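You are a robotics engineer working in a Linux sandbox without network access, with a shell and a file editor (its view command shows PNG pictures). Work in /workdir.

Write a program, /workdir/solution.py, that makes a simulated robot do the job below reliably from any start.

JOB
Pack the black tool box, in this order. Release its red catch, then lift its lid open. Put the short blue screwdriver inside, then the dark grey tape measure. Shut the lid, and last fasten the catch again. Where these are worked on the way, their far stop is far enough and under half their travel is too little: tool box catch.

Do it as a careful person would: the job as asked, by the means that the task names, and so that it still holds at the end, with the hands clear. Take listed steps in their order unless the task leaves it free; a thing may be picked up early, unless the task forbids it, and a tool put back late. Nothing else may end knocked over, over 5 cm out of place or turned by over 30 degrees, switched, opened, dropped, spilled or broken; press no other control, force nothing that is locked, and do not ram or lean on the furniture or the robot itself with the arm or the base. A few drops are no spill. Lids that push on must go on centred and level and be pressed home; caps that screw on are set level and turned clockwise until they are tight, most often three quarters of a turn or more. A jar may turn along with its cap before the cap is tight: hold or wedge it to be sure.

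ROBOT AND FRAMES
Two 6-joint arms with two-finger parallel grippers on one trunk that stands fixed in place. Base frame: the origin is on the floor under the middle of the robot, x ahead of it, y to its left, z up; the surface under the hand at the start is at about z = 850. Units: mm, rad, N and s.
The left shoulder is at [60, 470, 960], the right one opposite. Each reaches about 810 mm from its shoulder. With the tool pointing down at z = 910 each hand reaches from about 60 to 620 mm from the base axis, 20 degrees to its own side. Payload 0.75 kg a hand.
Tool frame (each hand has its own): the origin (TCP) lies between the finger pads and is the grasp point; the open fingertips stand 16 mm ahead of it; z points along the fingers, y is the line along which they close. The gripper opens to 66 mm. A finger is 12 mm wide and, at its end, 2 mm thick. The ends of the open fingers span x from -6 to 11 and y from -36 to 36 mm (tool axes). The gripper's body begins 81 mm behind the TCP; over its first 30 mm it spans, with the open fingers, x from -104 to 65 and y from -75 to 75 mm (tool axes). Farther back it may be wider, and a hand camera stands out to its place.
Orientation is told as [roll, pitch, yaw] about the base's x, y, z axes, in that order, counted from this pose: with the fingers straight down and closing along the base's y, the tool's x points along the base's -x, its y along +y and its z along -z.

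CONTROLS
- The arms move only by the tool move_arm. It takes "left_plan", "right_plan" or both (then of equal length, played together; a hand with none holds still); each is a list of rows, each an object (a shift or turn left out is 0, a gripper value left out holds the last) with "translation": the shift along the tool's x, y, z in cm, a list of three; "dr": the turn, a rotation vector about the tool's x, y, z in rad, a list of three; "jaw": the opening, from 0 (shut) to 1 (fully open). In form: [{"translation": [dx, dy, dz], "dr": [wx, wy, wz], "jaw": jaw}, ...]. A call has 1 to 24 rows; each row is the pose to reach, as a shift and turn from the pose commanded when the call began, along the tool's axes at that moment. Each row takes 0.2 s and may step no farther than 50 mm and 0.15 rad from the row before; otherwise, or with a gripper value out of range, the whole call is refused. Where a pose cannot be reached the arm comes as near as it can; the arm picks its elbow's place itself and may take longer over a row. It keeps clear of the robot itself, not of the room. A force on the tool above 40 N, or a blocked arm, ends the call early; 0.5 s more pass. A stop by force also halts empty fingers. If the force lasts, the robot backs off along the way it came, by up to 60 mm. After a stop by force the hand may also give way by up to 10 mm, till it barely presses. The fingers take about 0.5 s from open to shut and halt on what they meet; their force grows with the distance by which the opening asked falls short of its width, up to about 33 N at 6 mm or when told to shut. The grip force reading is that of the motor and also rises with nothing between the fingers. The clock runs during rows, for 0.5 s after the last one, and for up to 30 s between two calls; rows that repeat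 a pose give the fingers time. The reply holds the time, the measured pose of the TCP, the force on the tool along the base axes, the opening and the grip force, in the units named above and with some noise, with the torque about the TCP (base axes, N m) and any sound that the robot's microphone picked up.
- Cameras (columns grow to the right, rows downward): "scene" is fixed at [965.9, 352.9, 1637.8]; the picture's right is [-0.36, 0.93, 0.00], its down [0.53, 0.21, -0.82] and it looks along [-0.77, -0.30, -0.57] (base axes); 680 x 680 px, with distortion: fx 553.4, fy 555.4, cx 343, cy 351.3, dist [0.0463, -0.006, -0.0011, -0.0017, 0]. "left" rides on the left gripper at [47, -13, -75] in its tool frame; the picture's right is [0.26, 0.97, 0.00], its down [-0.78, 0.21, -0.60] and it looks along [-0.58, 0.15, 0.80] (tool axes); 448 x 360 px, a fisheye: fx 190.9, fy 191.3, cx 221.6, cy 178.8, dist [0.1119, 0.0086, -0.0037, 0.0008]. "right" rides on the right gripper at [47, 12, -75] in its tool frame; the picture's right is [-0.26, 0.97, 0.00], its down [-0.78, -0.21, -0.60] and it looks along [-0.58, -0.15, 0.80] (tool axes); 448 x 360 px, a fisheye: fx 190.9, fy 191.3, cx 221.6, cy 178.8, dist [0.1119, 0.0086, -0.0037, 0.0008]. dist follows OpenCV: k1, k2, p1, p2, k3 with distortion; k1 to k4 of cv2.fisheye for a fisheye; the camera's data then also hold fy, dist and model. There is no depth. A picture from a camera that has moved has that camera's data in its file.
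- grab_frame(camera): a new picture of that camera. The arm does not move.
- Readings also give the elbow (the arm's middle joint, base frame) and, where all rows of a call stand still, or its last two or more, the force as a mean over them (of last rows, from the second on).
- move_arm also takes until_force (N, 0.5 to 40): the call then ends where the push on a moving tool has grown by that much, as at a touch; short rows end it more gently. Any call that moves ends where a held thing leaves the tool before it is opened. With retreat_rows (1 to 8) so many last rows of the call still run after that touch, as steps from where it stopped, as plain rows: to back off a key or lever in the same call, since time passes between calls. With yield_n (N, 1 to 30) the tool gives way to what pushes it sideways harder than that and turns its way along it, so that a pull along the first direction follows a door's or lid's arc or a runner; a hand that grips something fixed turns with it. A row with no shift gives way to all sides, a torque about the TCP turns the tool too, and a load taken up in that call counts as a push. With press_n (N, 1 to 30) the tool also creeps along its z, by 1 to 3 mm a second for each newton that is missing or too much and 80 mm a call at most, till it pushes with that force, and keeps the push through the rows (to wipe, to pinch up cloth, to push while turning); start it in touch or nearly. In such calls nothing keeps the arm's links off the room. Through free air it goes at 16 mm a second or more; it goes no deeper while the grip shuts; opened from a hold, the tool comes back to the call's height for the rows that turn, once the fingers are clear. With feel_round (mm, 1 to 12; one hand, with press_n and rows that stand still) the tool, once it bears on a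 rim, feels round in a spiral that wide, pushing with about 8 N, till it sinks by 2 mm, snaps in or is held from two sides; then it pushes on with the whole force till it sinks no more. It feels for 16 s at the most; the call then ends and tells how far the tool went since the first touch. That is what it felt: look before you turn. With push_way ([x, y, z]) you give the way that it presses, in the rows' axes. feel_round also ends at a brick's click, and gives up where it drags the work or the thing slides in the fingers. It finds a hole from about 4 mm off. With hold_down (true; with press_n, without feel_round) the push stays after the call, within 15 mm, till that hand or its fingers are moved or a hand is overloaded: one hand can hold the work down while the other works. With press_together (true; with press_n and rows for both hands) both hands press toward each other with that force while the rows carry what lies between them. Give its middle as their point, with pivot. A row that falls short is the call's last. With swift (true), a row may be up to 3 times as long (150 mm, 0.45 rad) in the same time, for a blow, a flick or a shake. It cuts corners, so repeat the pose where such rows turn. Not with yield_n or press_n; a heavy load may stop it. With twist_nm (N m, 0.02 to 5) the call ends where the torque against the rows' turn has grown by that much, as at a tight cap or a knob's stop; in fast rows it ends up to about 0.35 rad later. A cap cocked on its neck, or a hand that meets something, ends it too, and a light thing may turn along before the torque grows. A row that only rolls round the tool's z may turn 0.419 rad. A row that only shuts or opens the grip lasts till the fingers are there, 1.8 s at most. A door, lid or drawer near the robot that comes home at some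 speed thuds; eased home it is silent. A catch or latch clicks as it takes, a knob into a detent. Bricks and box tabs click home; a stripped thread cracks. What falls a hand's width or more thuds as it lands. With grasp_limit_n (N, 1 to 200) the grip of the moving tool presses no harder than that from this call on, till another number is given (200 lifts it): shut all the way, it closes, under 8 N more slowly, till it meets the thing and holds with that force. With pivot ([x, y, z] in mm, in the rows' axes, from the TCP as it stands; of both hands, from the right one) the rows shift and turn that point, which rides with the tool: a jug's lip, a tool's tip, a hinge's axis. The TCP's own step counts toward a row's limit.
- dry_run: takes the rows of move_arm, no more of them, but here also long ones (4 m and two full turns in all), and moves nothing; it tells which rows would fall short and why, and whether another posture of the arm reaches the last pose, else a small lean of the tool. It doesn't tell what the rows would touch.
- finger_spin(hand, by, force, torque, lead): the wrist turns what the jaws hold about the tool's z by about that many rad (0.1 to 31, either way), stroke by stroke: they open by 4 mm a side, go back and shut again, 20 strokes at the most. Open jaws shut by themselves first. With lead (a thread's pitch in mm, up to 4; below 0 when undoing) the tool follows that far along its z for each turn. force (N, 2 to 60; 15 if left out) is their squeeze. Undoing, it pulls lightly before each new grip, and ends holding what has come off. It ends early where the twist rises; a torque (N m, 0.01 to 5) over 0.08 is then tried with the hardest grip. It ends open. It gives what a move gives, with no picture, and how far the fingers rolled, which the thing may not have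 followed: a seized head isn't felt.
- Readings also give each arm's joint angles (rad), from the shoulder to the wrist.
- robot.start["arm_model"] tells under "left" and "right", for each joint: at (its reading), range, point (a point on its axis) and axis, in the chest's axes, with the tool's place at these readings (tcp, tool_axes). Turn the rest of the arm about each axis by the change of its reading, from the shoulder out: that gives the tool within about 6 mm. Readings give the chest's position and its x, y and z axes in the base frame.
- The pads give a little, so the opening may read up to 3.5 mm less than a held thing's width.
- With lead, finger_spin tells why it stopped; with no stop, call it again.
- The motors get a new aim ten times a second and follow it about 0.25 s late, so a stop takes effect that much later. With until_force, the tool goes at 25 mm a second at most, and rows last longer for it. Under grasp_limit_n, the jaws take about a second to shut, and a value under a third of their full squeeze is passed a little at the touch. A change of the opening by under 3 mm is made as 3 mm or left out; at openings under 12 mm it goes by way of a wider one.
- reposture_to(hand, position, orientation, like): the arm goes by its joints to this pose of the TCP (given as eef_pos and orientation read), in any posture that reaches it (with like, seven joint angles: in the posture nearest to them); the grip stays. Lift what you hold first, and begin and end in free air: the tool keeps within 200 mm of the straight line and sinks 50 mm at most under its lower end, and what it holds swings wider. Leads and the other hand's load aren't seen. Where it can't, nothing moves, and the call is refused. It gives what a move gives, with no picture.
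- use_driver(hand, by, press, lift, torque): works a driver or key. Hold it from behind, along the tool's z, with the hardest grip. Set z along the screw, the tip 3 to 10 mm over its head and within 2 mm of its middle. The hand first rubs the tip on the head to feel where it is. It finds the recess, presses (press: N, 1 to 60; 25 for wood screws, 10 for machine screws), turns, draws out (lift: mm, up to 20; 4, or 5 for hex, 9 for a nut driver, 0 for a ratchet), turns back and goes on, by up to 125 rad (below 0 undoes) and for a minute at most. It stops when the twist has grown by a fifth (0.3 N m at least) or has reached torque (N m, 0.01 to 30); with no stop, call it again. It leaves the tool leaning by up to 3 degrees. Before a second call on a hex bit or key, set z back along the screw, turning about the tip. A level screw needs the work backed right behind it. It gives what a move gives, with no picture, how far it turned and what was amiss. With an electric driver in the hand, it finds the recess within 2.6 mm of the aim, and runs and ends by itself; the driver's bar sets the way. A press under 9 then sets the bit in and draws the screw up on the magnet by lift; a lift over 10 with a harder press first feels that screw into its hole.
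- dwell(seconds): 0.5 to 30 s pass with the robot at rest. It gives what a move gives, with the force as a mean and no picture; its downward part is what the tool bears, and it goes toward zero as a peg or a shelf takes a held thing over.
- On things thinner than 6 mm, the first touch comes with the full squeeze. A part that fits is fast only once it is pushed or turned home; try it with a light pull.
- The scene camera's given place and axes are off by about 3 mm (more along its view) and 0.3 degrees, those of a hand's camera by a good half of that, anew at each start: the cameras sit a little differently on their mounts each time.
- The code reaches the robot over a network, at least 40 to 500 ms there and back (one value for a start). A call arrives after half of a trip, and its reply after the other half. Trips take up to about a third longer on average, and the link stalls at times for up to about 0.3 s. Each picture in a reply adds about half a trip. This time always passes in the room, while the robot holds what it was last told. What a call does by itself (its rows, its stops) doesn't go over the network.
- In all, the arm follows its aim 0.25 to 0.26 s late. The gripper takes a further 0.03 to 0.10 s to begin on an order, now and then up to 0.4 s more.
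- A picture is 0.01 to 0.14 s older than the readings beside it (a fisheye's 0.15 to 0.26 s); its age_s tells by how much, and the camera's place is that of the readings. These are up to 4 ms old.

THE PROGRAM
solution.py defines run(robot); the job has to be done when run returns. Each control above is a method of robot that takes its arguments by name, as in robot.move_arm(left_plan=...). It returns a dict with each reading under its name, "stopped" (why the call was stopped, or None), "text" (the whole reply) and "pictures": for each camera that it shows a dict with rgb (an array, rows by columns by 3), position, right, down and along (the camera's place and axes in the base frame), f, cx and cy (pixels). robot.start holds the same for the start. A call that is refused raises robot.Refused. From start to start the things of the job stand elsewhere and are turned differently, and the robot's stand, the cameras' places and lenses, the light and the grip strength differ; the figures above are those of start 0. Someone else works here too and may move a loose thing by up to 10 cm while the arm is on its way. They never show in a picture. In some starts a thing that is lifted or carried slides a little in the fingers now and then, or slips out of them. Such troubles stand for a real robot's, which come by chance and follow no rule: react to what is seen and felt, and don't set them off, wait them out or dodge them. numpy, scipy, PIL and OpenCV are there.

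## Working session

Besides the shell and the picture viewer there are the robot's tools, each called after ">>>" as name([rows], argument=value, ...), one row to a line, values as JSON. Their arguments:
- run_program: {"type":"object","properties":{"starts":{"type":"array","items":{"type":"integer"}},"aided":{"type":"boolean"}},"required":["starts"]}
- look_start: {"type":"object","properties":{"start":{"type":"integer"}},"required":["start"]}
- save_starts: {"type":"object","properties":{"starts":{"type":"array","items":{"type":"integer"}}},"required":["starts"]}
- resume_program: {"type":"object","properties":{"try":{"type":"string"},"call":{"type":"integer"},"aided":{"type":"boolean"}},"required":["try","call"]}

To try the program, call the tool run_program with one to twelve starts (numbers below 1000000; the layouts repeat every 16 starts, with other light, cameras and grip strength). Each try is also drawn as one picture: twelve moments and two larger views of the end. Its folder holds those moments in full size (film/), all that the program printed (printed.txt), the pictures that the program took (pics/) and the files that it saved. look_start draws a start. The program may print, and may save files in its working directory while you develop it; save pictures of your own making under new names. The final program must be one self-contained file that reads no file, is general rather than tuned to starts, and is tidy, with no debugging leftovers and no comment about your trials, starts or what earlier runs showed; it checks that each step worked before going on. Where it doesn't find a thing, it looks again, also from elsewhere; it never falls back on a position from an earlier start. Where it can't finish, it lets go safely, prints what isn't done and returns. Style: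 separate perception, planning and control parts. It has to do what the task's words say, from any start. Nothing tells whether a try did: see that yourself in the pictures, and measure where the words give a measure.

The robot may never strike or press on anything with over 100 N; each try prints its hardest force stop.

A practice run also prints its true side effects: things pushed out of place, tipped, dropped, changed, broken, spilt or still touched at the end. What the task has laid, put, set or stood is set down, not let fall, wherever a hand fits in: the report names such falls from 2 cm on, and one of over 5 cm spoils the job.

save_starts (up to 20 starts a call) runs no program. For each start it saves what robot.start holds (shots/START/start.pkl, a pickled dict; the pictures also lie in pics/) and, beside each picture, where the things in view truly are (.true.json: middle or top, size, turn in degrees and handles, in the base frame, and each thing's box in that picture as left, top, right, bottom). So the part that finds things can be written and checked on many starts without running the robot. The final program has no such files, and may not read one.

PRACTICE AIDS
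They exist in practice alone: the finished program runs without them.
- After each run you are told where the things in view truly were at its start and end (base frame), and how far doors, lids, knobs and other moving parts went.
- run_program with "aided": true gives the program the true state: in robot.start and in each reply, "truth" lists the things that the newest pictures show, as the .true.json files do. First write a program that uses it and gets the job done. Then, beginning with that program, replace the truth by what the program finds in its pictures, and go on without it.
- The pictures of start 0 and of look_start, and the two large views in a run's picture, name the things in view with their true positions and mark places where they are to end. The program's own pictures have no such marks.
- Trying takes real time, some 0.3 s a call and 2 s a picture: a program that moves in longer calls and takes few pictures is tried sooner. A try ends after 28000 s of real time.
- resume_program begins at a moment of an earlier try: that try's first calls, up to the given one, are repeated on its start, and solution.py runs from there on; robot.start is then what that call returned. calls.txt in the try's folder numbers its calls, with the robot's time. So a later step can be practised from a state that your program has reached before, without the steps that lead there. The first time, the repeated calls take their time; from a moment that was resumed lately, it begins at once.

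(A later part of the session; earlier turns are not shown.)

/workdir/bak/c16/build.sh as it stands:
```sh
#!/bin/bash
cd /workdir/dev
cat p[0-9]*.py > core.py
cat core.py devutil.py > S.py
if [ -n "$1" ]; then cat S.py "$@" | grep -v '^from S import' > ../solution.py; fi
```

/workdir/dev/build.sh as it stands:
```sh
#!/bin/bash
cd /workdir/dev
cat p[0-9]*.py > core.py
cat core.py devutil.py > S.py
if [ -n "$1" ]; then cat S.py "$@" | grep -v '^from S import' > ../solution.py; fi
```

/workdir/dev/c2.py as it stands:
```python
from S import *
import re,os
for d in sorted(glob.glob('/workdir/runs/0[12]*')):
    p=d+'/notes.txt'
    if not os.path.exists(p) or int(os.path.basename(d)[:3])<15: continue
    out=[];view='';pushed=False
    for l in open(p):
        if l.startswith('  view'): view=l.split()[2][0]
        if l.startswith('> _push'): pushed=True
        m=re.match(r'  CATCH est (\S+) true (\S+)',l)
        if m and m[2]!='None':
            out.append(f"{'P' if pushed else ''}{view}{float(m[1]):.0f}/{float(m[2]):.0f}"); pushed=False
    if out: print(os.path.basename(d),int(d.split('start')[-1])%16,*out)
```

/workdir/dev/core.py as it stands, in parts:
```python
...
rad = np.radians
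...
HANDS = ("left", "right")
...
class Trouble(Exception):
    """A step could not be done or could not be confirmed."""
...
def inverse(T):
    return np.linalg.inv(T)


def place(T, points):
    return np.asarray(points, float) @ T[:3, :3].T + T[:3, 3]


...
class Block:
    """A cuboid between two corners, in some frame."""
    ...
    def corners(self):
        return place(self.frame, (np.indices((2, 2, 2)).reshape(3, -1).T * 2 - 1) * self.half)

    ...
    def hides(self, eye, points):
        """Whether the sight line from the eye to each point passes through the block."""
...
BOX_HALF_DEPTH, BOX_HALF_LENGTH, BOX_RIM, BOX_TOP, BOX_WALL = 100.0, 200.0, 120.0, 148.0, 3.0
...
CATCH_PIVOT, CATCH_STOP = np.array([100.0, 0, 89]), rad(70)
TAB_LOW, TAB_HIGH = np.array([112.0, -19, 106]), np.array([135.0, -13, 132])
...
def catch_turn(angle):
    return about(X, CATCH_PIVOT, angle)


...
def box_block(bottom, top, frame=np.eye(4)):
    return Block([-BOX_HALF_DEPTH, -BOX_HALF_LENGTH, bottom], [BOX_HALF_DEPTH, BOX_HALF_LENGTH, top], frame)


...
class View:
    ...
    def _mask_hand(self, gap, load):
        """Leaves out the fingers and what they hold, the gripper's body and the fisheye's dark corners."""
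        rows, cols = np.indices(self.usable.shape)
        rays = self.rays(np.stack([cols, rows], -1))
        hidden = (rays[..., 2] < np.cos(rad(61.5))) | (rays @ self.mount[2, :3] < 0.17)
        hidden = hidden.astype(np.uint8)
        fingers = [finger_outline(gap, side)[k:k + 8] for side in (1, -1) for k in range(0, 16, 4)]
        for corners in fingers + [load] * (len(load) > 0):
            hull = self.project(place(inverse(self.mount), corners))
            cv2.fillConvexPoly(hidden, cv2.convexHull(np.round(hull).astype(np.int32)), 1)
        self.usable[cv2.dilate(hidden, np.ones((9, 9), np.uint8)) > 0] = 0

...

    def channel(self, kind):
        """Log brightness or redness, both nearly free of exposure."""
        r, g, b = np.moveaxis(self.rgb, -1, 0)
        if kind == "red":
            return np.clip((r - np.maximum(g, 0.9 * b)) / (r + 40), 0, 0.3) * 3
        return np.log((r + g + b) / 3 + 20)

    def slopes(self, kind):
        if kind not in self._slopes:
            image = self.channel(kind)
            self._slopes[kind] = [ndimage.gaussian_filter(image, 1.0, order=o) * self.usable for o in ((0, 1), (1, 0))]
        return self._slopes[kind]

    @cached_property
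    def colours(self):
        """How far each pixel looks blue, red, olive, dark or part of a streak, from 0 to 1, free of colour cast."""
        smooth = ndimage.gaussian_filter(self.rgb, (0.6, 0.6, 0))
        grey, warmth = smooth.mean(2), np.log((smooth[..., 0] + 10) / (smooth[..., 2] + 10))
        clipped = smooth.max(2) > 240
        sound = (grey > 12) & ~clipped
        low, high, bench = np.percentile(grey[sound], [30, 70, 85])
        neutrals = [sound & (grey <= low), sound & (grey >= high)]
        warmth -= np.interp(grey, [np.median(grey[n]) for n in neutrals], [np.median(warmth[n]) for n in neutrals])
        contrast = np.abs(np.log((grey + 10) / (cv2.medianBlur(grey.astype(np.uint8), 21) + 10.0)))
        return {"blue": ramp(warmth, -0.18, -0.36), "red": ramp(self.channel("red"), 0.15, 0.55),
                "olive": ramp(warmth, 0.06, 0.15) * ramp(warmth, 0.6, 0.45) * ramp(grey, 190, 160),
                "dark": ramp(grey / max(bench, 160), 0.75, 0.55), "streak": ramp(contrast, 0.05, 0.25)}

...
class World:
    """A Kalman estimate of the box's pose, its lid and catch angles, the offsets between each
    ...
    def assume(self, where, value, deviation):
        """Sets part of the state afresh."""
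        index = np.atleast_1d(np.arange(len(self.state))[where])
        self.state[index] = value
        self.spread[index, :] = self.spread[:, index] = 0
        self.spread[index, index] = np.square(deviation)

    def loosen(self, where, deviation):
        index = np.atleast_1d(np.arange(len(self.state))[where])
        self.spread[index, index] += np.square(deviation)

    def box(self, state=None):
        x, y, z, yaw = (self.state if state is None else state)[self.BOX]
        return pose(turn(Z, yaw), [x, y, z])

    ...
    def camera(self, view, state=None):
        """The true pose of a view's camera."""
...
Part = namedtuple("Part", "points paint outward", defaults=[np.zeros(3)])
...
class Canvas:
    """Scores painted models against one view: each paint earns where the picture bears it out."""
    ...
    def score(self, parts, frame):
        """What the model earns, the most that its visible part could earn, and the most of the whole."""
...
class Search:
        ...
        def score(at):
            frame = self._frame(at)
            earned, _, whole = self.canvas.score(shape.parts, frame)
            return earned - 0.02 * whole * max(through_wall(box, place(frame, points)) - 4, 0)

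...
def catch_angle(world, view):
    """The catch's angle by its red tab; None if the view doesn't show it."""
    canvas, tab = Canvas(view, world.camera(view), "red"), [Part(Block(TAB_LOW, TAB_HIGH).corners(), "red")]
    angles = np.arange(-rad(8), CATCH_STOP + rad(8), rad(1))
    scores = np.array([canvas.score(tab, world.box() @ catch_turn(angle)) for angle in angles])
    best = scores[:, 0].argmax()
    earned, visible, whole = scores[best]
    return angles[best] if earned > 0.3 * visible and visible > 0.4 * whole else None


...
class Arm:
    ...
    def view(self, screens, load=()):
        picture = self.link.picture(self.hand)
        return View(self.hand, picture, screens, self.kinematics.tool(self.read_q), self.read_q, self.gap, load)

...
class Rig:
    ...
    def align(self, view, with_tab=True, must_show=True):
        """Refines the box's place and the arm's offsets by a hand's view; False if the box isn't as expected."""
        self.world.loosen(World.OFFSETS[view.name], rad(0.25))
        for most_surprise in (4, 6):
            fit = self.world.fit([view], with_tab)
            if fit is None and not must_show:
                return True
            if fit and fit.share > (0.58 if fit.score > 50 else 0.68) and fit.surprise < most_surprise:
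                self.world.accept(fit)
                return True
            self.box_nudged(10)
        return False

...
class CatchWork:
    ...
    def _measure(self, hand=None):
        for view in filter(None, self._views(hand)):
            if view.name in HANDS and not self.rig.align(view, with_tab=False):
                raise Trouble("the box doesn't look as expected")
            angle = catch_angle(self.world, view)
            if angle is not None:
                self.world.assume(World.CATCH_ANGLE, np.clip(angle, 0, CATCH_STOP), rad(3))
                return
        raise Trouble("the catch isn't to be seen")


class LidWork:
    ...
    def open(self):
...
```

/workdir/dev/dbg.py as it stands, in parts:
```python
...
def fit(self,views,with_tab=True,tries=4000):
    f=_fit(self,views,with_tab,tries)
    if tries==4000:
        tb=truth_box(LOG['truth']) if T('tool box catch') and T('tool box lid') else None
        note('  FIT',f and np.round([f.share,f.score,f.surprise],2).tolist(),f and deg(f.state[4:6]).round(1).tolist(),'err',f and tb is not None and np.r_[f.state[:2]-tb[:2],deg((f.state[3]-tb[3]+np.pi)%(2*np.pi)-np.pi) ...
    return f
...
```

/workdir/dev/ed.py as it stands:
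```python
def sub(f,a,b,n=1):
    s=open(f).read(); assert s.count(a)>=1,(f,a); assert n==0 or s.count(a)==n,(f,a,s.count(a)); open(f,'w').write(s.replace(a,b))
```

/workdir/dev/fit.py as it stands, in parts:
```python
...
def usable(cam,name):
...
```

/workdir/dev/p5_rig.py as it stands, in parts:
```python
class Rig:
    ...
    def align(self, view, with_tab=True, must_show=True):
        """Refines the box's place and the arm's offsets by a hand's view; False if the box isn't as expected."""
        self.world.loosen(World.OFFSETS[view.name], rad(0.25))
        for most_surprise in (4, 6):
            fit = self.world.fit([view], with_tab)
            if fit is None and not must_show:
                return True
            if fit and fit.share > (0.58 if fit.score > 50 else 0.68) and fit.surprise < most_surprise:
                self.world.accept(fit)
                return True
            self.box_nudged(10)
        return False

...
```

```bash
cd /workdir/dev; python - <<'E'
from ed import sub
sub('p2a_camera.py','''        rows, cols = np.indices(self.usable.shape)
        rays = self.rays(np.stack([cols, rows], -1))
        hidden = (rays[..., 2] < np.cos(rad(61.5))) | (rays @ self.mount[2, :3] < 0.17)
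''','''        hidden = (self.all_rays[..., 2] < np.cos(rad(61.5))) | (self.all_rays @ self.mount[2, :3] < 0.17)
''')
sub('p2a_camera.py','''    def channel(self, kind):
''','''    @cached_property
    def all_rays(self):
        rows, cols = np.indices(self.usable.shape)
        return self.rays(np.stack([cols, rows], -1))

    def channel(self, kind):
''')
sub('p2c_things.py','''    canvas, tab = Canvas(view, world.camera(view), "red"), [Part(Block(TAB_LOW, TAB_HIGH).corners(), "red")]
    angles = np.arange(-rad(8), CATCH_STOP + rad(8), rad(1))
    scores = np.array([canvas.score(tab, world.box() @ catch_turn(angle)) for angle in angles])
''','''    box, camera = world.box(), world.camera(view)
    from_behind = place(inverse(box), camera[:3, 3])[0] < BOX_HALF_DEPTH
    hidden = from_behind and box_block(0, BOX_TOP, box).hides(camera[:3, 3], place(camera, 2000 * view.all_rays))
    canvas, tab = Canvas(view, camera, "red", hidden), [Part(Block(TAB_LOW, TAB_HIGH).corners(), "red")]
    angles = np.arange(-rad(8), CATCH_STOP + rad(8), rad(1))
    scores = np.array([canvas.score(tab, box @ catch_turn(angle)) for angle in angles])
''')
sub('p6_job.py','''            if view.name in HANDS and not self.rig.align(view, with_tab=False):
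                raise Trouble("the box doesn't look as expected")
            angle = catch_angle(self.world, view)
            if angle is not None:
                self.world.assume(World.CATCH_ANGLE, np.clip(angle, 0, CATCH_STOP), rad(3))
''','''            angle = catch_angle(self.world, view) if self.rig.align(view, with_tab=False) else None
            if angle is not None:
                self.world.assume(World.CATCH_ANGLE, np.clip(angle, 0, CATCH_STOP), rad(4))
''')
sub('p5_rig.py','''        """Refines the box's place and the arm's offsets by a hand's view; False if the box isn't as expected."""
        self.world.loosen(World.OFFSETS[view.name], rad(0.25))
''','''        """Refines the box's place by a view, and the offsets of the arm that carries the camera.
        False if the box isn't as expected."""
        if view.name in HANDS:
            self.world.loosen(World.OFFSETS[view.name], rad(0.25))
''')
E
./build.sh dbg.py; awk 'length>120' core.py
```

```text
(no output)
```

```bash
cd /workdir/dev; python - <<'E'
import pickle,numpy as np
R=pickle.load(open('/workdir/tmp/c5.pkl','rb'))
for d,i,s,a in sorted(R,key=lambda r:r[3][2,0])[:22]: print(d,i,s,a[2].round(2))
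E
```

```text
021_start2028 44 _lower [ 0.23 15.53  1.1   5.39]
021_start2028 42 _put [ 0.38 21.58  2.82  6.3 ]
021_start2028 45 _lower [ 0.4  23.4   2.53 12.54]
021_start2028 43 _lower [ 0.58 26.75  1.04 10.51]
021_start2012 11 _take_handle right 25 [ 0.68 30.9   4.02  7.34]
021_start2006 25 _take_handle right [ 0.72 47.99  1.58  4.39]
021_start2013 10 _take_handle right 25 [ 0.73 36.09  1.71  2.38]
021_start2015 11 _take_handle left 25 [ 0.74 38.35  1.7   1.77]
021_start2027 9 _take_handle right 25 [ 0.74 42.66  2.04  5.65]
021_start2007 10 _take_handle right 25 [ 0.74 40.3   1.93  4.57]
019_start68 25 _confirm right [ 0.74 40.91  1.01  1.26]
021_start2012 25 _take_handle right [ 0.74 43.74  0.79  2.18]
021_start2027 26 _take_handle right [ 0.76 50.09  1.06  1.49]
021_start2027 27 _confirm right [ 0.76 48.99  0.81  2.15]
021_start2006 11 _take_handle right 25 [ 0.76 40.42  1.56  2.02]
021_start2029 3 find_box [ 0.77 39.8   1.37  2.63]
021_start2004 25 _take_handle right [ 0.77 43.39  1.27  4.14]
021_start2005 24 _take_handle right [ 0.77 44.33  1.86  5.99]
021_start2004 10 _take_handle right 25 [ 0.77 38.68  1.41  2.3 ]
024_start2028 3 find_box [ 0.78 46.1   1.43  2.07]
021_start2014 10 _take_handle right 25 [ 0.78 39.01  1.92  4.36]
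021_start2029 1 find_box [ 0.78 41.27  1.59  9.63]
```

```bash
cd /workdir/dev; python - <<'E'
from ed import sub
sub('p5_rig.py','fit.share > (0.58 if fit.score > 50 else 0.68) and','fit.share > 0.64 and')
E
./build.sh dbg.py
```

```text
(no output)
```

>>> run_program(starts=[2028,2012,2016,2029,2020,2021,2022,2023,2024,2025,2026,2027], aided=true)

```text
start 2028: the program ran to its end; ended at 278 s after 114 calls; force stops 0; side effects: none; picture: runs/025_start2028/film.png
truly, at the start (base frame, mm): tool box catch middle [465.0, -96.0, 961.0], turned to 0.0 degrees (shut 0.0, open 70.0); tool box lid middle [354.0, -97.0, 996.0], turned to -0.0 degrees (shut 0.0, open 105.0); stubby screwdriver middle [313.0, 283.0, 866.0], turned -54.0 degrees; tool box middle [350.0, -97.0, 912.0], turned -175.0 degrees; tape measure middle [407.0, -347.0, 883.0], turned -162.0 degrees; press ram middle [720.0, 500.0, 1074.0], slid to -0.0 (shut 0.0, open 42.0); grease tin middle [580.0, -125.0, 869.0], turned -90.0 degrees; press lever middle [741.0, 441.0, 1227.0], turned to -0.0 degrees (shut 0.0, open 95.0)
truly, at the end (base frame, mm): tool box catch middle [461.0, -94.0, 961.0], turned to 0.0 degrees (shut 0.0, open 70.0); tool box lid middle [350.0, -96.0, 996.0], turned to -0.0 degrees (shut 0.0, open 105.0); stubby screwdriver middle [333.0, -39.0, 869.0], turned -85.0 degrees; tool box middle [346.0, -96.0, 912.0], turned -175.0 degrees; tape measure middle [390.0, -178.0, 886.0], turned -115.0 degrees; press ram middle [720.0, 500.0, 1074.0], slid to -0.0 (shut 0.0, open 42.0); press lever middle [741.0, 441.0, 1227.0], turned to -0.0 degrees (shut 0.0, open 95.0)
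truly, parts that move: tool box catch turns from 0 (shut) to 70 (open) degrees: 0 at the start, 0 to 70 on the way, 0 at the end; tool box lid turns from 0 (shut) to 105 (open) degrees: -0 at the start, -0 to 105 on the way, -0 at the end; press ram slides from 0 (shut) to 42 (open) mm: -0 at the start, -0 to -0 on the way, -0 at the end; press lever turns from 0 (shut) to 95 (open) degrees: -0 at the start, -0 to -0 on the way, -0 at the end; bronze bush of cover one slides from 0 (shut) to 14 (open) mm: 0 at the start, 0 to 0 on the way, 0 at the end; bronze bush of cover two slides from 0 (shut) to 14 (open) mm: 0 at the start, 0 to 0 on the way, 0 at the end; right bench drawer slides from 0 (shut) to 380 (open) mm: 0 at the start, 0 to 0 on the way, 0 at the end; heater switch turns from 0 (shut) to 90 (open) degrees: 0 at the start, 0 to 0 on the way, 0 at the end
The tool box is packed and fastened.

start 2012: the program ran to its end; ended at 272 s after 108 calls; force stops 0; side effects: none; picture: runs/025_start2012/film.png
truly, at the start (base frame, mm): tool box catch middle [465.0, -96.0, 961.0], turned to 0.0 degrees (shut 0.0, open 70.0); tool box lid middle [354.0, -97.0, 996.0], turned to -0.0 degrees (shut 0.0, open 105.0); stubby screwdriver middle [313.0, 283.0, 866.0], turned -54.0 degrees; tool box middle [350.0, -97.0, 912.0], turned -175.0 degrees; tape measure middle [407.0, -347.0, 883.0], turned -162.0 degrees; press ram middle [720.0, 500.0, 1074.0], slid to -0.0 (shut 0.0, open 42.0); press lever middle [741.0, 441.0, 1227.0], turned to -0.0 degrees (shut 0.0, open 95.0)
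truly, at the end (base frame, mm): tool box catch middle [464.0, -89.0, 961.0], turned to 0.0 degrees (shut 0.0, open 70.0); tool box lid middle [353.0, -92.0, 996.0], turned to -0.0 degrees (shut 0.0, open 105.0); stubby screwdriver middle [336.0, -32.0, 869.0], turned -85.0 degrees; tool box middle [348.0, -92.0, 912.0], turned -174.0 degrees; tape measure middle [391.0, -172.0, 886.0], turned -116.0 degrees
truly, parts that move: tool box catch turns from 0 (shut) to 70 (open) degrees: 0 at the start, 0 to 70 on the way, 0 at the end; tool box lid turns from 0 (shut) to 105 (open) degrees: -0 at the start, -0 to 105 on the way, -0 at the end; press ram slides from 0 (shut) to 42 (open) mm: -0 at the start, -0 to -0 on the way, -0 at the end; press lever turns from 0 (shut) to 95 (open) degrees: -0 at the start, -0 to -0 on the way, -0 at the end; bronze bush of cover one slides from 0 (shut) to 14 (open) mm: 0 at the start, 0 to 0 on the way, 0 at the end; right bench drawer slides from 0 (shut) to 380 (open) mm: 0 at the start, 0 to 0 on the way, 0 at the end; heater switch turns from 0 (shut) to 90 (open) degrees: 0 at the start, 0 to 0 on the way, 0 at the end; bronze bush of cover two slides from 0 (shut) to 14 (open) mm: 0 at the start, 0 to 0 on the way, 0 at the end
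The tool box is packed and fastened.

start 2016: the program ran to its end; ended at 302 s after 129 calls; force stops 0; side effects: none; picture: runs/025_start2016/film.png
truly, at the start (base frame, mm): tool box catch middle [455.0, -68.0, 961.0], turned to 0.0 degrees (shut 0.0, open 70.0); tool box lid middle [346.0, -89.0, 996.0], turned to -0.0 degrees (shut 0.0, open 105.0); stubby screwdriver middle [274.0, 339.0, 866.0], turned 138.0 degrees; tool box middle [342.0, -90.0, 912.0], turned -165.0 degrees; tape measure middle [317.0, -409.0, 883.0], turned -82.0 degrees; press ram middle [720.0, 500.0, 1074.0], slid to -0.0 (shut 0.0, open 42.0); grease tin middle [580.0, -116.0, 869.0], turned -90.0 degrees; press lever middle [741.0, 440.0, 1227.0], turned to -0.0 degrees (shut 0.0, open 95.0)
truly, at the end (base frame, mm): tool box catch middle [454.0, -69.0, 961.0], turned to 0.0 degrees (shut 0.0, open 70.0); tool box lid middle [345.0, -90.0, 996.0], turned to -0.0 degrees (shut 0.0, open 105.0); tool box middle [341.0, -91.0, 912.0], turned -165.0 degrees
truly, parts that move: tool box catch turns from 0 (shut) to 70 (open) degrees: 0 at the start, 0 to 70 on the way, 0 at the end; tool box lid turns from 0 (shut) to 105 (open) degrees: -0 at the start, -0 to 105 on the way, -0 at the end; press ram slides from 0 (shut) to 42 (open) mm: -0 at the start, -0 to -0 on the way, -0 at the end; press lever turns from 0 (shut) to 95 (open) degrees: -0 at the start, -0 to -0 on the way, -0 at the end; bronze bush of cover one slides from 0 (shut) to 14 (open) mm: 0 at the start, 0 to 0 on the way, 0 at the end; right bench drawer slides from 0 (shut) to 380 (open) mm: 0 at the start, 0 to 0 on the way, 0 at the end; parts scale tare button slides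 from 0 (shut) to 2 (open) mm: -0 at the start, -0 to -0 on the way, -0 at the end; heater switch turns from 0 (shut) to 90 (open) degrees: 0 at the start, 0 to 0 on the way, 0 at the end
The tool box is packed and fastened.

start 2029: the program ran to its end; ended at 265 s after 117 calls; force stops 0; side effects: none; picture: runs/025_start2029/film.png
truly, at the start (base frame, mm): tool box catch middle [431.0, -103.0, 961.0], turned to 0.0 degrees (shut 0.0, open 70.0); tool box lid middle [321.0, -88.0, 996.0], turned to -0.0 degrees (shut 0.0, open 105.0); stubby screwdriver middle [310.0, 271.0, 866.0], turned -163.0 degrees; tool box middle [317.0, -88.0, 912.0], turned 177.0 degrees; tape measure middle [268.0, -367.0, 883.0], turned 134.0 degrees; grease tin middle [514.0, -150.0, 869.0], turned -90.0 degrees; ball bearing middle [504.0, -30.0, 859.0], turned -90.0 degrees; press ram middle [720.0, 400.0, 1074.0], slid to -0.0 (shut 0.0, open 42.0); bronze bush of cover one middle [504.0, 220.0, 884.0], slid to 0.0 (shut 0.0, open 14.0)
truly, at the end (base frame, mm): tool box catch middle [432.0, -99.0, 961.0], turned to 0.0 degrees (shut 0.0, open 70.0); tool box lid middle [321.0, -86.0, 996.0], turned to -0.0 degrees (shut 0.0, open 105.0); stubby screwdriver middle [304.0, -55.0, 869.0], turned -109.0 degrees; tool box middle [317.0, -86.0, 912.0], turned 178.0 degrees; tape measure middle [310.0, -169.0, 886.0], turned 163.0 degrees; press ram middle [720.0, 400.0, 1074.0], slid to -0.0 (shut 0.0, open 42.0); bronze bush of cover one middle [504.0, 220.0, 884.0], slid to 0.0 (shut 0.0, open 14.0)
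truly, parts that move: tool box catch turns from 0 (shut) to 70 (open) degrees: 0 at the start, 0 to 70 on the way, 0 at the end; tool box lid turns from 0 (shut) to 105 (open) degrees: -0 at the start, -0 to 105 on the way, -0 at the end; press ram slides from 0 (shut) to 42 (open) mm: -0 at the start, -0 to -0 on the way, -0 at the end; bronze bush of cover one slides from 0 (shut) to 14 (open) mm: 0 at the start, 0 to 0 on the way, 0 at the end; bronze bush of cover two slides from 0 (shut) to 14 (open) mm: 0 at the start, 0 to 0 on the way, 0 at the end; left bench drawer slides from 0 (shut) to 380 (open) mm: 0 at the start, 0 to 0 on the way, 0 at the end; press lever turns from 0 (shut) to 95 (open) degrees: -0 at the start, -0 to -0 on the way, -0 at the end; right bench drawer slides from 0 (shut) to 380 (open) mm: 0 at the start, 0 to 0 on the way, 0 at the end
The tool box is packed and fastened.

start 2020: the program ran to its end; ended at 371 s after 145 calls; force stops 0; side effects: none; picture: runs/025_start2020/film.png
truly, at the start (base frame, mm): tool box catch middle [189.0, -41.0, 961.0], turned to 0.0 degrees (shut 0.0, open 70.0); tool box lid middle [300.0, -50.0, 996.0], turned to -0.0 degrees (shut 0.0, open 105.0); stubby screwdriver middle [363.0, 256.0, 866.0], turned -100.0 degrees; tool box middle [304.0, -50.0, 912.0], turned 0.0 degrees; tape measure middle [330.0, -351.0, 883.0], turned 109.0 degrees; grease tin middle [510.0, -100.0, 869.0], turned -90.0 degrees; bronze bush of cover one middle [500.0, 270.0, 884.0], slid to 0.0 (shut 0.0, open 14.0); press ram middle [720.0, 450.0, 1074.0], slid to -0.0 (shut 0.0, open 42.0); bearing cover middle [500.0, 270.0, 865.0], turned -90.0 degrees; ball bearing middle [500.0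, 20.0, 859.0], turned -90.0 degrees; press lever middle [741.0, 390.0, 1227.0], turned to -0.0 degrees (shut 0.0, open 95.0)
truly, at the end (base frame, mm): tool box catch middle [188.0, -48.0, 961.0], turned to 0.0 degrees (shut 0.0, open 70.0); tool box lid middle [299.0, -56.0, 996.0], turned to -0.0 degrees (shut 0.0, open 105.0); tool box middle [303.0, -56.0, 912.0], turned 0.0 degrees; bronze bush of cover one middle [500.0, 270.0, 884.0], slid to 0.0 (shut 0.0, open 14.0); bearing cover middle [500.0, 270.0, 865.0], turned -90.0 degrees
truly, parts that move: tool box catch turns from 0 (shut) to 70 (open) degrees: 0 at the start, 0 to 70 on the way, 0 at the end; tool box lid turns from 0 (shut) to 105 (open) degrees: -0 at the start, -0 to 105 on the way, -0 at the end; bronze bush of cover one slides from 0 (shut) to 14 (open) mm: 0 at the start, 0 to 0 on the way, 0 at the end; press ram slides from 0 (shut) to 42 (open) mm: -0 at the start, -0 to -0 on the way, -0 at the end; press lever turns from 0 (shut) to 95 (open) degrees: -0 at the start, -0 to -0 on the way, -0 at the end; bronze bush of cover two slides from 0 (shut) to 14 (open) mm: 0 at the start, 0 to 0 on the way, 0 at the end; right bench drawer slides from 0 (shut) to 380 (open) mm: 0 at the start, 0 to 0 on the way, 0 at the end; left bench drawer slides from 0 (shut) to 380 (open) mm: 0 at the start, 0 to 0 on the way, 0 at the end
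The tool box is packed and fastened.

start 2021: the program ran to its end; ended at 283 s after 117 calls; force stops 0; side effects: none; picture: runs/025_start2021/film.png
truly, at the start (base frame, mm): tool box catch middle [250.0, -43.0, 961.0], turned to 0.0 degrees (shut 0.0, open 70.0); tool box lid middle [361.0, -55.0, 996.0], turned to -0.0 degrees (shut 0.0, open 105.0); stubby screwdriver middle [348.0, 251.0, 866.0], turned 80.0 degrees; tool box middle [365.0, -55.0, 912.0], turned -1.0 degrees; tape measure middle [324.0, -483.0, 883.0], turned -117.0 degrees; grease tin middle [580.0, -144.0, 869.0], turned -90.0 degrees; press ram middle [720.0, 450.0, 1074.0], slid to -0.0 (shut 0.0, open 42.0); press lever middle [741.0, 391.0, 1227.0], turned to -0.0 degrees (shut 0.0, open 95.0)
truly, at the end (base frame, mm): tool box catch middle [250.0, -49.0, 961.0], turned to 0.0 degrees (shut 0.0, open 70.0); tool box lid middle [360.0, -59.0, 996.0], turned to -0.0 degrees (shut 0.0, open 105.0); tool box middle [364.0, -59.0, 912.0], turned -1.0 degrees
truly, parts that move: tool box catch turns from 0 (shut) to 70 (open) degrees: 0 at the start, 0 to 70 on the way, 0 at the end; tool box lid turns from 0 (shut) to 105 (open) degrees: -0 at the start, -0 to 105 on the way, -0 at the end; press ram slides from 0 (shut) to 42 (open) mm: -0 at the start, -0 to -0 on the way, -0 at the end; press lever turns from 0 (shut) to 95 (open) degrees: -0 at the start, -0 to -0 on the way, -0 at the end; bronze bush of cover one slides from 0 (shut) to 14 (open) mm: 0 at the start, 0 to 0 on the way, 0 at the end; bronze bush of cover two slides from 0 (shut) to 14 (open) mm: 0 at the start, 0 to 0 on the way, 0 at the end; heater switch turns from 0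 (shut) to 90 (open) degrees: 0 at the start, 0 to 0 on the way, 0 at the end; left bench drawer slides from 0 (shut) to 380 (open) mm: 0 at the start, 0 to 0 on the way, 0 at the end
The tool box is packed and fastened.

start 2022: the program ran to its end; ended at 300 s after 124 calls; force stops 0; side effects: none; picture: runs/025_start2022/film.png
truly, at the start (base frame, mm): tool box catch middle [309.0, -25.0, 961.0], turned to 0.0 degrees (shut 0.0, open 70.0); tool box lid middle [420.0, -34.0, 996.0], turned to -0.0 degrees (shut 0.0, open 105.0); stubby screwdriver middle [428.0, 357.0, 866.0], turned 111.0 degrees; tool box middle [424.0, -34.0, 912.0], turned 0.0 degrees; tape measure middle [458.0, -289.0, 883.0], turned -124.0 degrees
truly, at the end (base frame, mm): tool box catch middle [309.0, -30.0, 961.0], turned to 0.0 degrees (shut 0.0, open 70.0); tool box lid middle [420.0, -38.0, 996.0], turned to -0.0 degrees (shut 0.0, open 105.0); tool box middle [424.0, -38.0, 912.0], turned 1.0 degrees
truly, parts that move: tool box catch turns from 0 (shut) to 70 (open) degrees: 0 at the start, 0 to 70 on the way, 0 at the end; tool box lid turns from 0 (shut) to 105 (open) degrees: -0 at the start, -0 to 105 on the way, -0 at the end; bronze bush of cover one slides from 0 (shut) to 14 (open) mm: 0 at the start, 0 to 0 on the way, 0 at the end; bronze bush of cover two slides from 0 (shut) to 14 (open) mm: 0 at the start, 0 to 0 on the way, 0 at the end; heater switch turns from 0 (shut) to 90 (open) degrees: 0 at the start, 0 to 0 on the way, 0 at the end; right bench drawer slides from 0 (shut) to 380 (open) mm: 0 at the start, 0 to 0 on the way, 0 at the end; left bench drawer slides from 0 (shut) to 380 (open) mm: 0 at the start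, 0 to 0 on the way, 0 at the end; press lever turns from 0 (shut) to 95 (open) degrees: -0 at the start, -0 to -0 on the way, -0 at the end
The tool box is packed and fastened.

start 2023: the program ran to its end; ended at 288 s after 116 calls; force stops 0; side effects: none; picture: runs/025_start2023/film.png
truly, at the start (base frame, mm): tool box catch middle [255.0, -137.0, 961.0], turned to 0.0 degrees (shut 0.0, open 70.0); tool box lid middle [365.0, -120.0, 996.0], turned to -0.0 degrees (shut 0.0, open 105.0); stubby screwdriver middle [332.0, 176.0, 866.0], turned 155.0 degrees; tool box middle [369.0, -119.0, 912.0], turned 13.0 degrees; tape measure middle [437.0, -412.0, 883.0], turned -103.0 degrees; press ram middle [720.0, 500.0, 1074.0], slid to -0.0 (shut 0.0, open 42.0); press lever middle [741.0, 440.0, 1227.0], turned to -0.0 degrees (shut 0.0, open 95.0)
truly, at the end (base frame, mm): tool box catch middle [250.0, -148.0, 961.0], turned to 0.0 degrees (shut 0.0, open 70.0); tool box lid middle [360.0, -132.0, 996.0], turned to -0.0 degrees (shut 0.0, open 105.0); stubby screwdriver middle [338.0, -20.0, 869.0], turned 115.0 degrees; tool box middle [364.0, -131.0, 912.0], turned 13.0 degrees; tape measure middle [388.0, -216.0, 886.0], turned -1.0 degrees; press ram middle [720.0, 500.0, 1074.0], slid to -0.0 (shut 0.0, open 42.0); press lever middle [741.0, 440.0, 1227.0], turned to -0.0 degrees (shut 0.0, open 95.0)
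truly, parts that move: tool box catch turns from 0 (shut) to 70 (open) degrees: 0 at the start, 0 to 70 on the way, 0 at the end; tool box lid turns from 0 (shut) to 105 (open) degrees: -0 at the start, -0 to 105 on the way, -0 at the end; press ram slides from 0 (shut) to 42 (open) mm: -0 at the start, -0 to -0 on the way, -0 at the end; press lever turns from 0 (shut) to 95 (open) degrees: -0 at the start, -0 to -0 on the way, -0 at the end; bronze bush of cover one slides from 0 (shut) to 14 (open) mm: 0 at the start, 0 to 0 on the way, 0 at the end; right bench drawer slides from 0 (shut) to 380 (open) mm: 0 at the start, 0 to 0 on the way, 0 at the end; parts scale tare button slides from 0 (shut) to 2 (open) mm: -0 at the start, -0 to -0 on the way, -0 at the end; left bench drawer slides from 0 (shut) to 380 (open) mm: 0 at the start, 0 to 0 on the way, 0 at the end
The tool box is packed and fastened.

start 2024: the program ran to its end; ended at 283 s after 119 calls; force stops 0; side effects: none; picture: runs/025_start2024/film.png
truly, at the start (base frame, mm): tool box catch middle [272.0, 30.0, 961.0], turned to 0.0 degrees (shut 0.0, open 70.0); tool box lid middle [382.0, 14.0, 996.0], turned to -0.0 degrees (shut 0.0, open 105.0); stubby screwdriver middle [394.0, 333.0, 866.0], turned -31.0 degrees; tool box middle [386.0, 14.0, 912.0], turned -4.0 degrees; tape measure middle [280.0, -238.0, 883.0], turned 179.0 degrees; ball bearing middle [570.0, 113.0, 859.0], turned -90.0 degrees
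truly, at the end (base frame, mm): tool box catch middle [274.0, 26.0, 961.0], turned to 0.0 degrees (shut 0.0, open 70.0); tool box lid middle [384.0, 10.0, 996.0], turned to -0.0 degrees (shut 0.0, open 105.0); tool box middle [388.0, 9.0, 912.0], turned -4.0 degrees; bronze bush of cover one middle [570.0, 363.0, 884.0], slid to 0.0 (shut 0.0, open 14.0); press ram middle [720.0, 500.0, 1074.0], slid to -0.0 (shut 0.0, open 42.0); bearing cover middle [570.0, 363.0, 865.0], turned -90.0 degrees
truly, parts that move: tool box catch turns from 0 (shut) to 70 (open) degrees: 0 at the start, 0 to 70 on the way, 0 at the end; tool box lid turns from 0 (shut) to 105 (open) degrees: -0 at the start, -0 to 105 on the way, -0 at the end; bronze bush of cover one slides from 0 (shut) to 14 (open) mm: 0 at the start, 0 to 0 on the way, 0 at the end; press ram slides from 0 (shut) to 42 (open) mm: -0 at the start, -0 to -0 on the way, -0 at the end; press lever turns from 0 (shut) to 95 (open) degrees: -0 at the start, -0 to -0 on the way, -0 at the end; bronze bush of cover two slides from 0 (shut) to 14 (open) mm: 0 at the start, 0 to 0 on the way, 0 at the end; heater switch turns from 0 (shut) to 90 (open) degrees: 0 at the start, 0 to 0 on the way, 0 at the end; left bench drawer slides from 0 (shut) to 380 (open) mm: 0 at the start, 0 to 0 on the way, 0 at the end
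The tool box is packed and fastened.

start 2025: the program ran to its end; ended at 265 s after 119 calls; force stops 0; side effects: none; picture: runs/025_start2025/film.png
truly, at the start (base frame, mm): tool box catch middle [317.0, 31.0, 961.0], turned to 0.0 degrees (shut 0.0, open 70.0); tool box lid middle [427.0, 13.0, 996.0], turned to -0.0 degrees (shut 0.0, open 105.0); stubby screwdriver middle [454.0, 289.0, 866.0], turned 57.0 degrees; tool box middle [431.0, 13.0, 912.0], turned -5.0 degrees; tape measure middle [435.0, -296.0, 883.0], turned 152.0 degrees
truly, at the end (base frame, mm): tool box catch middle [318.0, 24.0, 961.0], turned to 0.0 degrees (shut 0.0, open 70.0); tool box lid middle [428.0, 8.0, 996.0], turned to -0.0 degrees (shut 0.0, open 105.0); tool box middle [432.0, 8.0, 912.0], turned -4.0 degrees
truly, parts that move: tool box catch turns from 0 (shut) to 70 (open) degrees: 0 at the start, 0 to 70 on the way, 0 at the end; tool box lid turns from 0 (shut) to 105 (open) degrees: -0 at the start, -0 to 105 on the way, -0 at the end; bronze bush of cover one slides from 0 (shut) to 14 (open) mm: 0 at the start, 0 to 0 on the way, 0 at the end; bronze bush of cover two slides from 0 (shut) to 14 (open) mm: 0 at the start, 0 to 0 on the way, 0 at the end; press lever turns from 0 (shut) to 95 (open) degrees: -0 at the start, -0 to -0 on the way, -0 at the end; left bench drawer slides from 0 (shut) to 380 (open) mm: 0 at the start, 0 to 0 on the way, 0 at the end; press ram slides from 0 (shut) to 42 (open) mm: -0 at the start, -0 to -0 on the way, -0 at the end; right bench drawer slides from 0 (shut) to 380 (open) mm: 0 at the start, 0 to 0 on the way, 0 at the end
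The tool box is packed and fastened.

start 2026: the program ran to its end; ended at 340 s after 137 calls; force stops 0; side effects: none; picture: runs/025_start2026/film.png
truly, at the start (base frame, mm): tool box catch middle [200.0, 59.0, 961.0], turned to 0.0 degrees (shut 0.0, open 70.0); tool box lid middle [311.0, 50.0, 996.0], turned to -0.0 degrees (shut 0.0, open 105.0); stubby screwdriver middle [326.0, 305.0, 866.0], turned -32.0 degrees; tool box middle [315.0, 50.0, 912.0], turned 0.0 degrees; tape measure middle [396.0, -291.0, 883.0], turned 147.0 degrees; ball bearing middle [511.0, 120.0, 859.0], turned -90.0 degrees; ball bearing middle [541.0, 230.0, 859.0], turned -90.0 degrees
truly, at the end (base frame, mm): tool box catch middle [199.0, 52.0, 961.0], turned to 0.0 degrees (shut 0.0, open 70.0); tool box lid middle [310.0, 44.0, 996.0], turned to -0.0 degrees (shut 0.0, open 105.0); tool box middle [314.0, 44.0, 912.0], turned 1.0 degrees; bronze bush of cover one middle [511.0, 370.0, 884.0], slid to 0.0 (shut 0.0, open 14.0); bearing cover middle [511.0, 370.0, 865.0], turned -90.0 degrees; press ram middle [720.0, 550.0, 1074.0], slid to -0.0 (shut 0.0, open 42.0); press lever middle [741.0, 491.0, 1227.0], turned to -0.0 degrees (shut 0.0, open 95.0); bronze bush of cover two middle [631.0, 380.0, 884.0], slid to 0.0 (shut 0.0, open 14.0)
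truly, parts that move: tool box catch turns from 0 (shut) to 70 (open) degrees: 0 at the start, 0 to 70 on the way, 0 at the end; tool box lid turns from 0 (shut) to 105 (open) degrees: -0 at the start, -0 to 105 on the way, -0 at the end; bronze bush of cover one slides from 0 (shut) to 14 (open) mm: 0 at the start, 0 to 0 on the way, 0 at the end; press ram slides from 0 (shut) to 42 (open) mm: -0 at the start, -0 to -0 on the way, -0 at the end; press lever turns from 0 (shut) to 95 (open) degrees: -0 at the start, -0 to -0 on the way, -0 at the end; bronze bush of cover two slides from 0 (shut) to 14 (open) mm: 0 at the start, 0 to 0 on the way, 0 at the end; left bench drawer slides from 0 (shut) to 380 (open) mm: 0 at the start, 0 to 0 on the way, 0 at the end; right bench drawer slides from 0 (shut) to 380 (open) mm: 0 at the start, 0 to 0 on the way, 0 at the end
The tool box is packed and fastened.

start 2027: the program ran to its end; ended at 291 s after 122 calls; force stops 0; side effects: none; picture: runs/025_start2027/film.png
truly, at the start (base frame, mm): tool box catch middle [373.0, -41.0, 961.0], turned to 0.0 degrees (shut 0.0, open 70.0); tool box lid middle [484.0, -50.0, 996.0], turned to -0.0 degrees (shut 0.0, open 105.0); stubby screwdriver middle [459.0, 262.0, 866.0], turned -23.0 degrees; tool box middle [488.0, -50.0, 912.0], turned 0.0 degrees; tape measure middle [536.0, -304.0, 883.0], turned -4.0 degrees
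truly, at the end (base frame, mm): tool box catch middle [375.0, -38.0, 961.0], turned to 0.0 degrees (shut 0.0, open 70.0); tool box lid middle [485.0, -49.0, 996.0], turned to -0.0 degrees (shut 0.0, open 105.0); tool box middle [489.0, -49.0, 912.0], turned -1.0 degrees
truly, parts that move: tool box catch turns from 0 (shut) to 70 (open) degrees: 0 at the start, 0 to 70 on the way, 0 at the end; tool box lid turns from 0 (shut) to 105 (open) degrees: -0 at the start, -0 to 105 on the way, -0 at the end; right bench drawer slides from 0 (shut) to 380 (open) mm: 0 at the start, 0 to 0 on the way, 0 at the end; bronze bush of cover one slides from 0 (shut) to 14 (open) mm: 0 at the start, 0 to 0 on the way, 0 at the end; left bench drawer slides from 0 (shut) to 380 (open) mm: 0 at the start, 0 to 0 on the way, 0 at the end; bronze bush of cover two slides from 0 (shut) to 14 (open) mm: 0 at the start, 0 to 0 on the way, 0 at the end; heater switch turns from 0 (shut) to 90 (open) degrees: 0 at the start, 0 to 0 on the way, 0 at the end; press lever turns from 0 (shut) to 95 (open) degrees: -0 at the start, -0 to -0 on the way, -0 at the end
The tool box is packed and fastened.
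```

```bash
cd /workdir/dev; python tl.py '025*'; python sw.py '025*'; python c2.py | grep ^025; for s in 2020 2026 2016; do echo $s; python ds.py 025_start$s; done
```

```text
== 025_start2012
    _push c102 r rows2 BOX -0,6,1.1 lid -0.0
== 025_start2016
    _put view 22   FIT None None err None
== 025_start2020
    _raise_handle right c37 r rows10 BOX -2,-3,0.0 lid 24.4
    _pick tape measure  right c74 r rows13  STOP lid 105.0
    _lower c89 r rows17  STOP ['heard: thud lid 105.0
== 025_start2021
    _take_handle right view 24   FIT [0.69, 37.93, 0.85] [22.8, 66.9] err [6.8, 0.2, 0.3]
    _push c110 l rows2 BOX -1,-3,0.6 lid -0.0
== 025_start2022
    _push c118 l rows2 BOX 0,-3,0.6 lid -0.0
== 025_start2023
    _raise_handle right c34 r rows10 BOX -3,-4,-0.3 lid 26.2
    _take_handle right c94 r rows4 BOX -7,-5,-1.4 lid 25.1
    _lower_handle right c97 r rows10 BOX 3,2,0.3 lid 13.1
    _push c110 r rows13 BOX 0,-4,0.5 lid -0.0
    _push c111 r rows2 BOX 2,-3,0.6 lid -0.0
== 025_start2024
== 025_start2025
    _push c113 l rows2 BOX -0,-3,0.6 lid -0.0
== 025_start2026
    _put c66 l rows13 BOX 0,-3,-0.3 lid 105.0
    _put view 19   FIT [0.81, 41.98, 4.62] [105.0, 63.2] err [-4.8, 4.5, 0.1]
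    _pick tape measure  right c82 r rows13  STOP lid 105.0
== 025_start2027
    _raise_handle right c36 r rows11 BOX 2,3,0.0 lid 24.6
    _take_handle right c98 r rows4 BOX -6,-3,-0.8 lid 29.3
    _lower_handle right c102 r rows15 BOX 3,1,0.3 lid 6.9
== 025_start2028
== 025_start2029
025_start2012 | st g32 at[-5, 3] d3/1° d4/0° | ta g33 at[0, 11] d3/c3 d4/c4
025_start2016 | st g24 at[0, 2] d7/0° d10/3° | ta g24 at[1, 16] d0/c0 d5/c5
025_start2020 | st g31 at[-5, 1] d1/2° d3/2° | ta g32 at[4, 10] d4/c4 d7/c7 | ta g32 at[5, 8] d2/c2 d3/c3
025_start2021 | st g32 at[-3, 2] d2/3° d3/1° | ta g32 at[-2, 8] d1/c1 d5/c5
025_start2022 | st g28 at[5, 2] d2/1° d9/3° | ta g28 at[2, 9] d2/c2 d3/c3
025_start2023 | st g33 at[2, 3] d1/1° d2/1° | ta g33 at[-2, 10] d1/c1 d6/c6
025_start2024 | st g33 at[-3, 0] d2/1° d1/1° | ta g33 at[2, 17] d0/c0 d1/c1
025_start2025 | st g29 at[4, 2] d1/0° d2/1° | ta g29 at[0, 8] d0/c0 d1/c1
025_start2026 | st g30 at[4, 9] d3/2° d7/2° | ta g31 at[5, 18] d1/c1 d2/c2
025_start2027 | st g28 at[-2, 7] d1/2° d4/1° | ta g28 at[1, 16] d2/c2 d5/c5
025_start2028 | st g32 at[-6, 2] d3/0° d4/1° | ta g33 at[1, 13] d4/c4 d5/c5
025_start2029 | st g22 at[-2, 8] d2/3° d4/3° | ta g22 at[7, 11] d2/c2 d8/c8
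025_start2012 12 r0/0 Pr67/70 r70/70 Pr0/0
025_start2016 0 r0/0 Pr64/70 Pr70/70 r70/70 Pr1/0
025_start2020 4 r0/0 Pl70/70 r60/70 Pl0/0
025_start2021 5 r0/0 Pl70/70 r65/70 Pl0/0
025_start2022 6 r2/0 Pl69/70 r65/70 Pl0/0
025_start2023 7 r4/0 Pr70/70 r64/70 Pr0/0
025_start2024 8 l0/0 Pl70/70 l65/70 Pl0/0
025_start2025 9 l0/0 Pl70/70 l70/70 Pl0/0
025_start2026 10 l0/0 Pl70/70 l61/70 Pl0/0
025_start2027 11 r4/0 Pl70/70 r59/70 Pl0/0
025_start2028 12 r0/0 Pr66/70 r70/70 Pr0/0
025_start2029 13 r1/0 Pr69/70 r66/70 Pr0/0
2020
49   grip ('left', 33.0, [[0.0, 0.0, -1.0], [-0.0, 0.0, 17.5]]) [-66, -334, 16] yaw80 tilt0 box[299, -51]
61   _release [-8, -85, 19] yaw45 tilt1 box[299, -51] gap 32.2 39.6
66   grip ('right', 32.0, [[-0.0, 0.0, -1.0], [0.0, 0.0, 42.0]]) [-32, 299, 33] yaw-71 tilt1 box[299, -51]
    STOP 74 stopped in row 7 (right hand): the held thing left the tool; the commanded 
76   grip ('right', 32.0, [[0.0, 0.0, -1.0], [0.0, 0.0, 42.0]]) [-32, 299, 33] yaw-70 tilt1 box[299, -51]
    STOP 89 stopped in row 7 (right hand): the held thing left the tool; the commanded 
89   _release [2, 92, 36] yaw-15 tilt1 box[299, -51] gap 47.4 0.0
91   grip ('right', 32.0, [[0.0, 0.0, -1.0], [0.0, 0.0, 42.0]]) [2, 92, 36] yaw-15 tilt1 box[299, -51]
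103   _release [7, 89, 37] yaw1 tilt1 box[299, -51] gap 47.4 31.5
2026
47   grip ('left', 33.0, [[0.34, -0.2, -0.92], [-3.14, 1.79, 24.94]]) [7, -269, 16] yaw148 tilt0 box[311, 50]
56   grip ('left', 33.0, [[0.34, -0.2, -0.92], [-2.39, 1.37, 22.93]]) [-94, -263, 16] yaw142 tilt0 box[311, 50]
69   _release [10, 5, 20] yaw75 tilt10 box[311, 47] gap 33.1 56.2
74   grip ('right', 32.0, [[-0.0, 0.0, -1.0], [0.0, 0.0, 52.0]]) [-87, 337, 33] yaw-33 tilt1 box[311, 47]
    STOP 82 stopped in row 7 (right hand): the held thing left the tool; the commanded 
84   grip ('right', 32.0, [[0.0, 0.0, -1.0], [0.0, 0.0, 52.0]]) [-77, 325, 33] yaw-35 tilt1 box[311, 47]
98   _release [-17, 116, 37] yaw1 tilt0 box[311, 47] gap 47.2 31.7
2016
55   grip ('left', 33.0, [[-0.34, 0.0, -0.94], [1.13, -0.0, 19.61]]) [59, 411, 16] yaw123 tilt0 box[345, -91]
62   grip ('left', 33.0, [[-0.34, 0.0, -0.94], [1.13, -0.0, 19.61]]) [48, 328, 16] yaw123 tilt0 box[345, -91]
73   _release [31, 94, 19] yaw180 tilt1 box[345, -91] gap 34.0 56.0
78   grip ('right', 32.0, [[0.0, 0.0, -1.0], [0.0, 0.0, 52.0]]) [-111, -299, 33] yaw-97 tilt1 box[345, -91]
91   _release [26, -149, 36] yaw-75 tilt1 box[345, -91] gap 47.2 31.6
```

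```bash
cd /workdir/dev; awk '/> stow screw/{p=1} /> stow tape/{p=0} p' ../runs/025_start2026/notes.txt | cut -c1-150 | sed -n 1,70p
```

```text
> stow screwdriver
> _find screwdriver
  c46 move_arm r rows24 t111 pos[310.0, -474.0, 1184.0] F[1.0, 1.0, -10.0] gap56.2 g0.0 stop=None   70.0 105.0
  c47 move_arm l rows5 t113 pos[310.0, 406.0, 1120.0] F[11.0, -1.0, 9.0] gap65.9 g0.1 stop=None   70.0 105.0
  view 13 left
  SEE scre [304.0, 319.0, 866.0] -32.0 0 [([296.0, 321.0], -32, 33)]
> _choose_grip screwdriver 
  grip ('left', 33.0, [[0.34, -0.2, -0.92], [-3.14, 1.79, 24.94]])
> _pick screwdriver  left 
  c49 move_arm l rows8 t120 pos[280.0, 364.0, 988.0] F[11.0, -3.0, 4.0] gap55.1 g0.0 stop=None   70.0 105.0
  view 14 left
  SEE scre [304.0, 319.0, 866.0] -32.0 0 [([295.0, 321.0], -31, 33)]
  AGAIN ([295.0, 322.0], -32)
  c51 move_arm l rows4 t123 pos[290.0, 342.0, 929.0] F[0.0, 2.0, 7.0] gap55.1 g0.1 stop=None   70.0 105.0
  view 15 left
  SEE scre [369.0, 316.0, 866.0] -38.0 0 [([302.0, 323.0], -33, 33)]
  AGAIN ([301.0, 323.0], -33)
  c53 move_arm l rows8 t126 pos[308.0, 326.0, 876.0] F[2.0, 2.0, 8.0] gap55.1 g0.1 stop=None   70.0 105.0
  c54 move_arm l rows4 t128 pos[308.0, 326.0, 874.0] F[2.0, 1.0, 4.0] gap0.0 g21.8 stop=None   70.0 105.0
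  c55 move_arm l rows4 t130 pos[306.0, 323.0, 875.0] F[-1.0, -3.0, 12.0] gap53.6 g0.1 stop=None   70.0 105.0
  c56 move_arm l rows8 t132 pos[295.0, 348.0, 938.0] F[1.0, -3.0, -9.0] gap55.1 g0.1 stop=None   70.0 105.0
> _find screwdriver left
  view 16 left
  SEE scre [405.0, 313.0, 866.0] -38.0 0 [([396.0, 317.0], -36, 33)]
> _choose_grip screwdriver 
  grip ('left', 33.0, [[0.34, -0.2, -0.92], [-2.39, 1.37, 22.93]])
> _pick screwdriver  left 
  c58 move_arm l rows14 t139 pos[342.0, 353.0, 962.0] F[-11.0, 1.0, -4.0] gap55.1 g0.0 stop=None   70.0 105.0
  c59 move_arm l rows14 t142 pos[384.0, 363.0, 983.0] F[-12.0, 1.0, -5.0] gap55.1 g0.1 stop=None   70.0 105.0
  view 17 left
  SEE scre [405.0, 313.0, 866.0] -38.0 0 [([396.0, 314.0], -39, 33)]
  AGAIN ([396.0, 314.0], -39)
  c61 move_arm l rows4 t145 pos[396.0, 335.0, 926.0] F[1.0, 2.0, 7.0] gap55.1 g0.2 stop=None   70.0 105.0
  view 18 left
  SEE scre [405.0, 313.0, 866.0] -38.0 0 [([396.0, 314.0], -39, 33)]
  AGAIN ([396.0, 315.0], -39)
  c63 move_arm l rows7 t149 pos[402.0, 318.0, 873.0] F[3.0, 1.0, 7.0] gap55.1 g0.0 stop=None   70.0 105.0
  c64 move_arm l rows4 t150 pos[402.0, 318.0, 872.0] F[2.0, 1.0, 8.0] gap33.5 g30.5 stop=None   70.0 105.0
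  c65 move_arm l rows16 t154 pos[402.0, 316.0, 1075.0] F[2.0, -1.0, -9.0] gap33.5 g31.0 stop=None   70.0 105.0
> _put 
  c66 move_arm l rows13 t158 pos[310.0, 221.0, 1078.0] F[-9.0, 7.0, -9.0] gap33.1 g30.5 stop=None   70.0 105.0
  c67 move_arm l rows13 t161 pos[278.0, 144.0, 1076.0] F[-8.0, 10.0, -9.0] gap33.1 g31.0 stop=None   70.0 105.0
  view 19 left
  FIT [0.81, 41.98, 4.62] [105.0, 63.2] err [-4.8, 4.5, 0.1]
  FIT [0.81, 42.85, 2.14] [105.0, 63.2] err [-3.6, -1.8, 0.4]
> _lower  
  c69 move_arm l rows22 t168 pos[301.0, 41.0, 877.0] F[-6.0, 12.0, 2.0] gap33.1 g31.1 stop=None   70.0 105.0
> _release  
  c70 move_arm l rows4 t170 pos[301.0, 39.0, 878.0] F[-9.0, 12.0, 0.0] gap47.2 g0.1 stop=None   70.0 105.0
  c71 move_arm l rows14 t173 pos[283.0, 130.0, 1074.0] F[-1.0, -2.0, -9.0] gap47.2 g0.1 stop=None   70.0 105.0
> _find screwdriver left
  view 20 left
  SEE scre [303.0, 41.0, 869.0] -105.0 0 [([299.0, 43.0], -105, 33)]
> open
```

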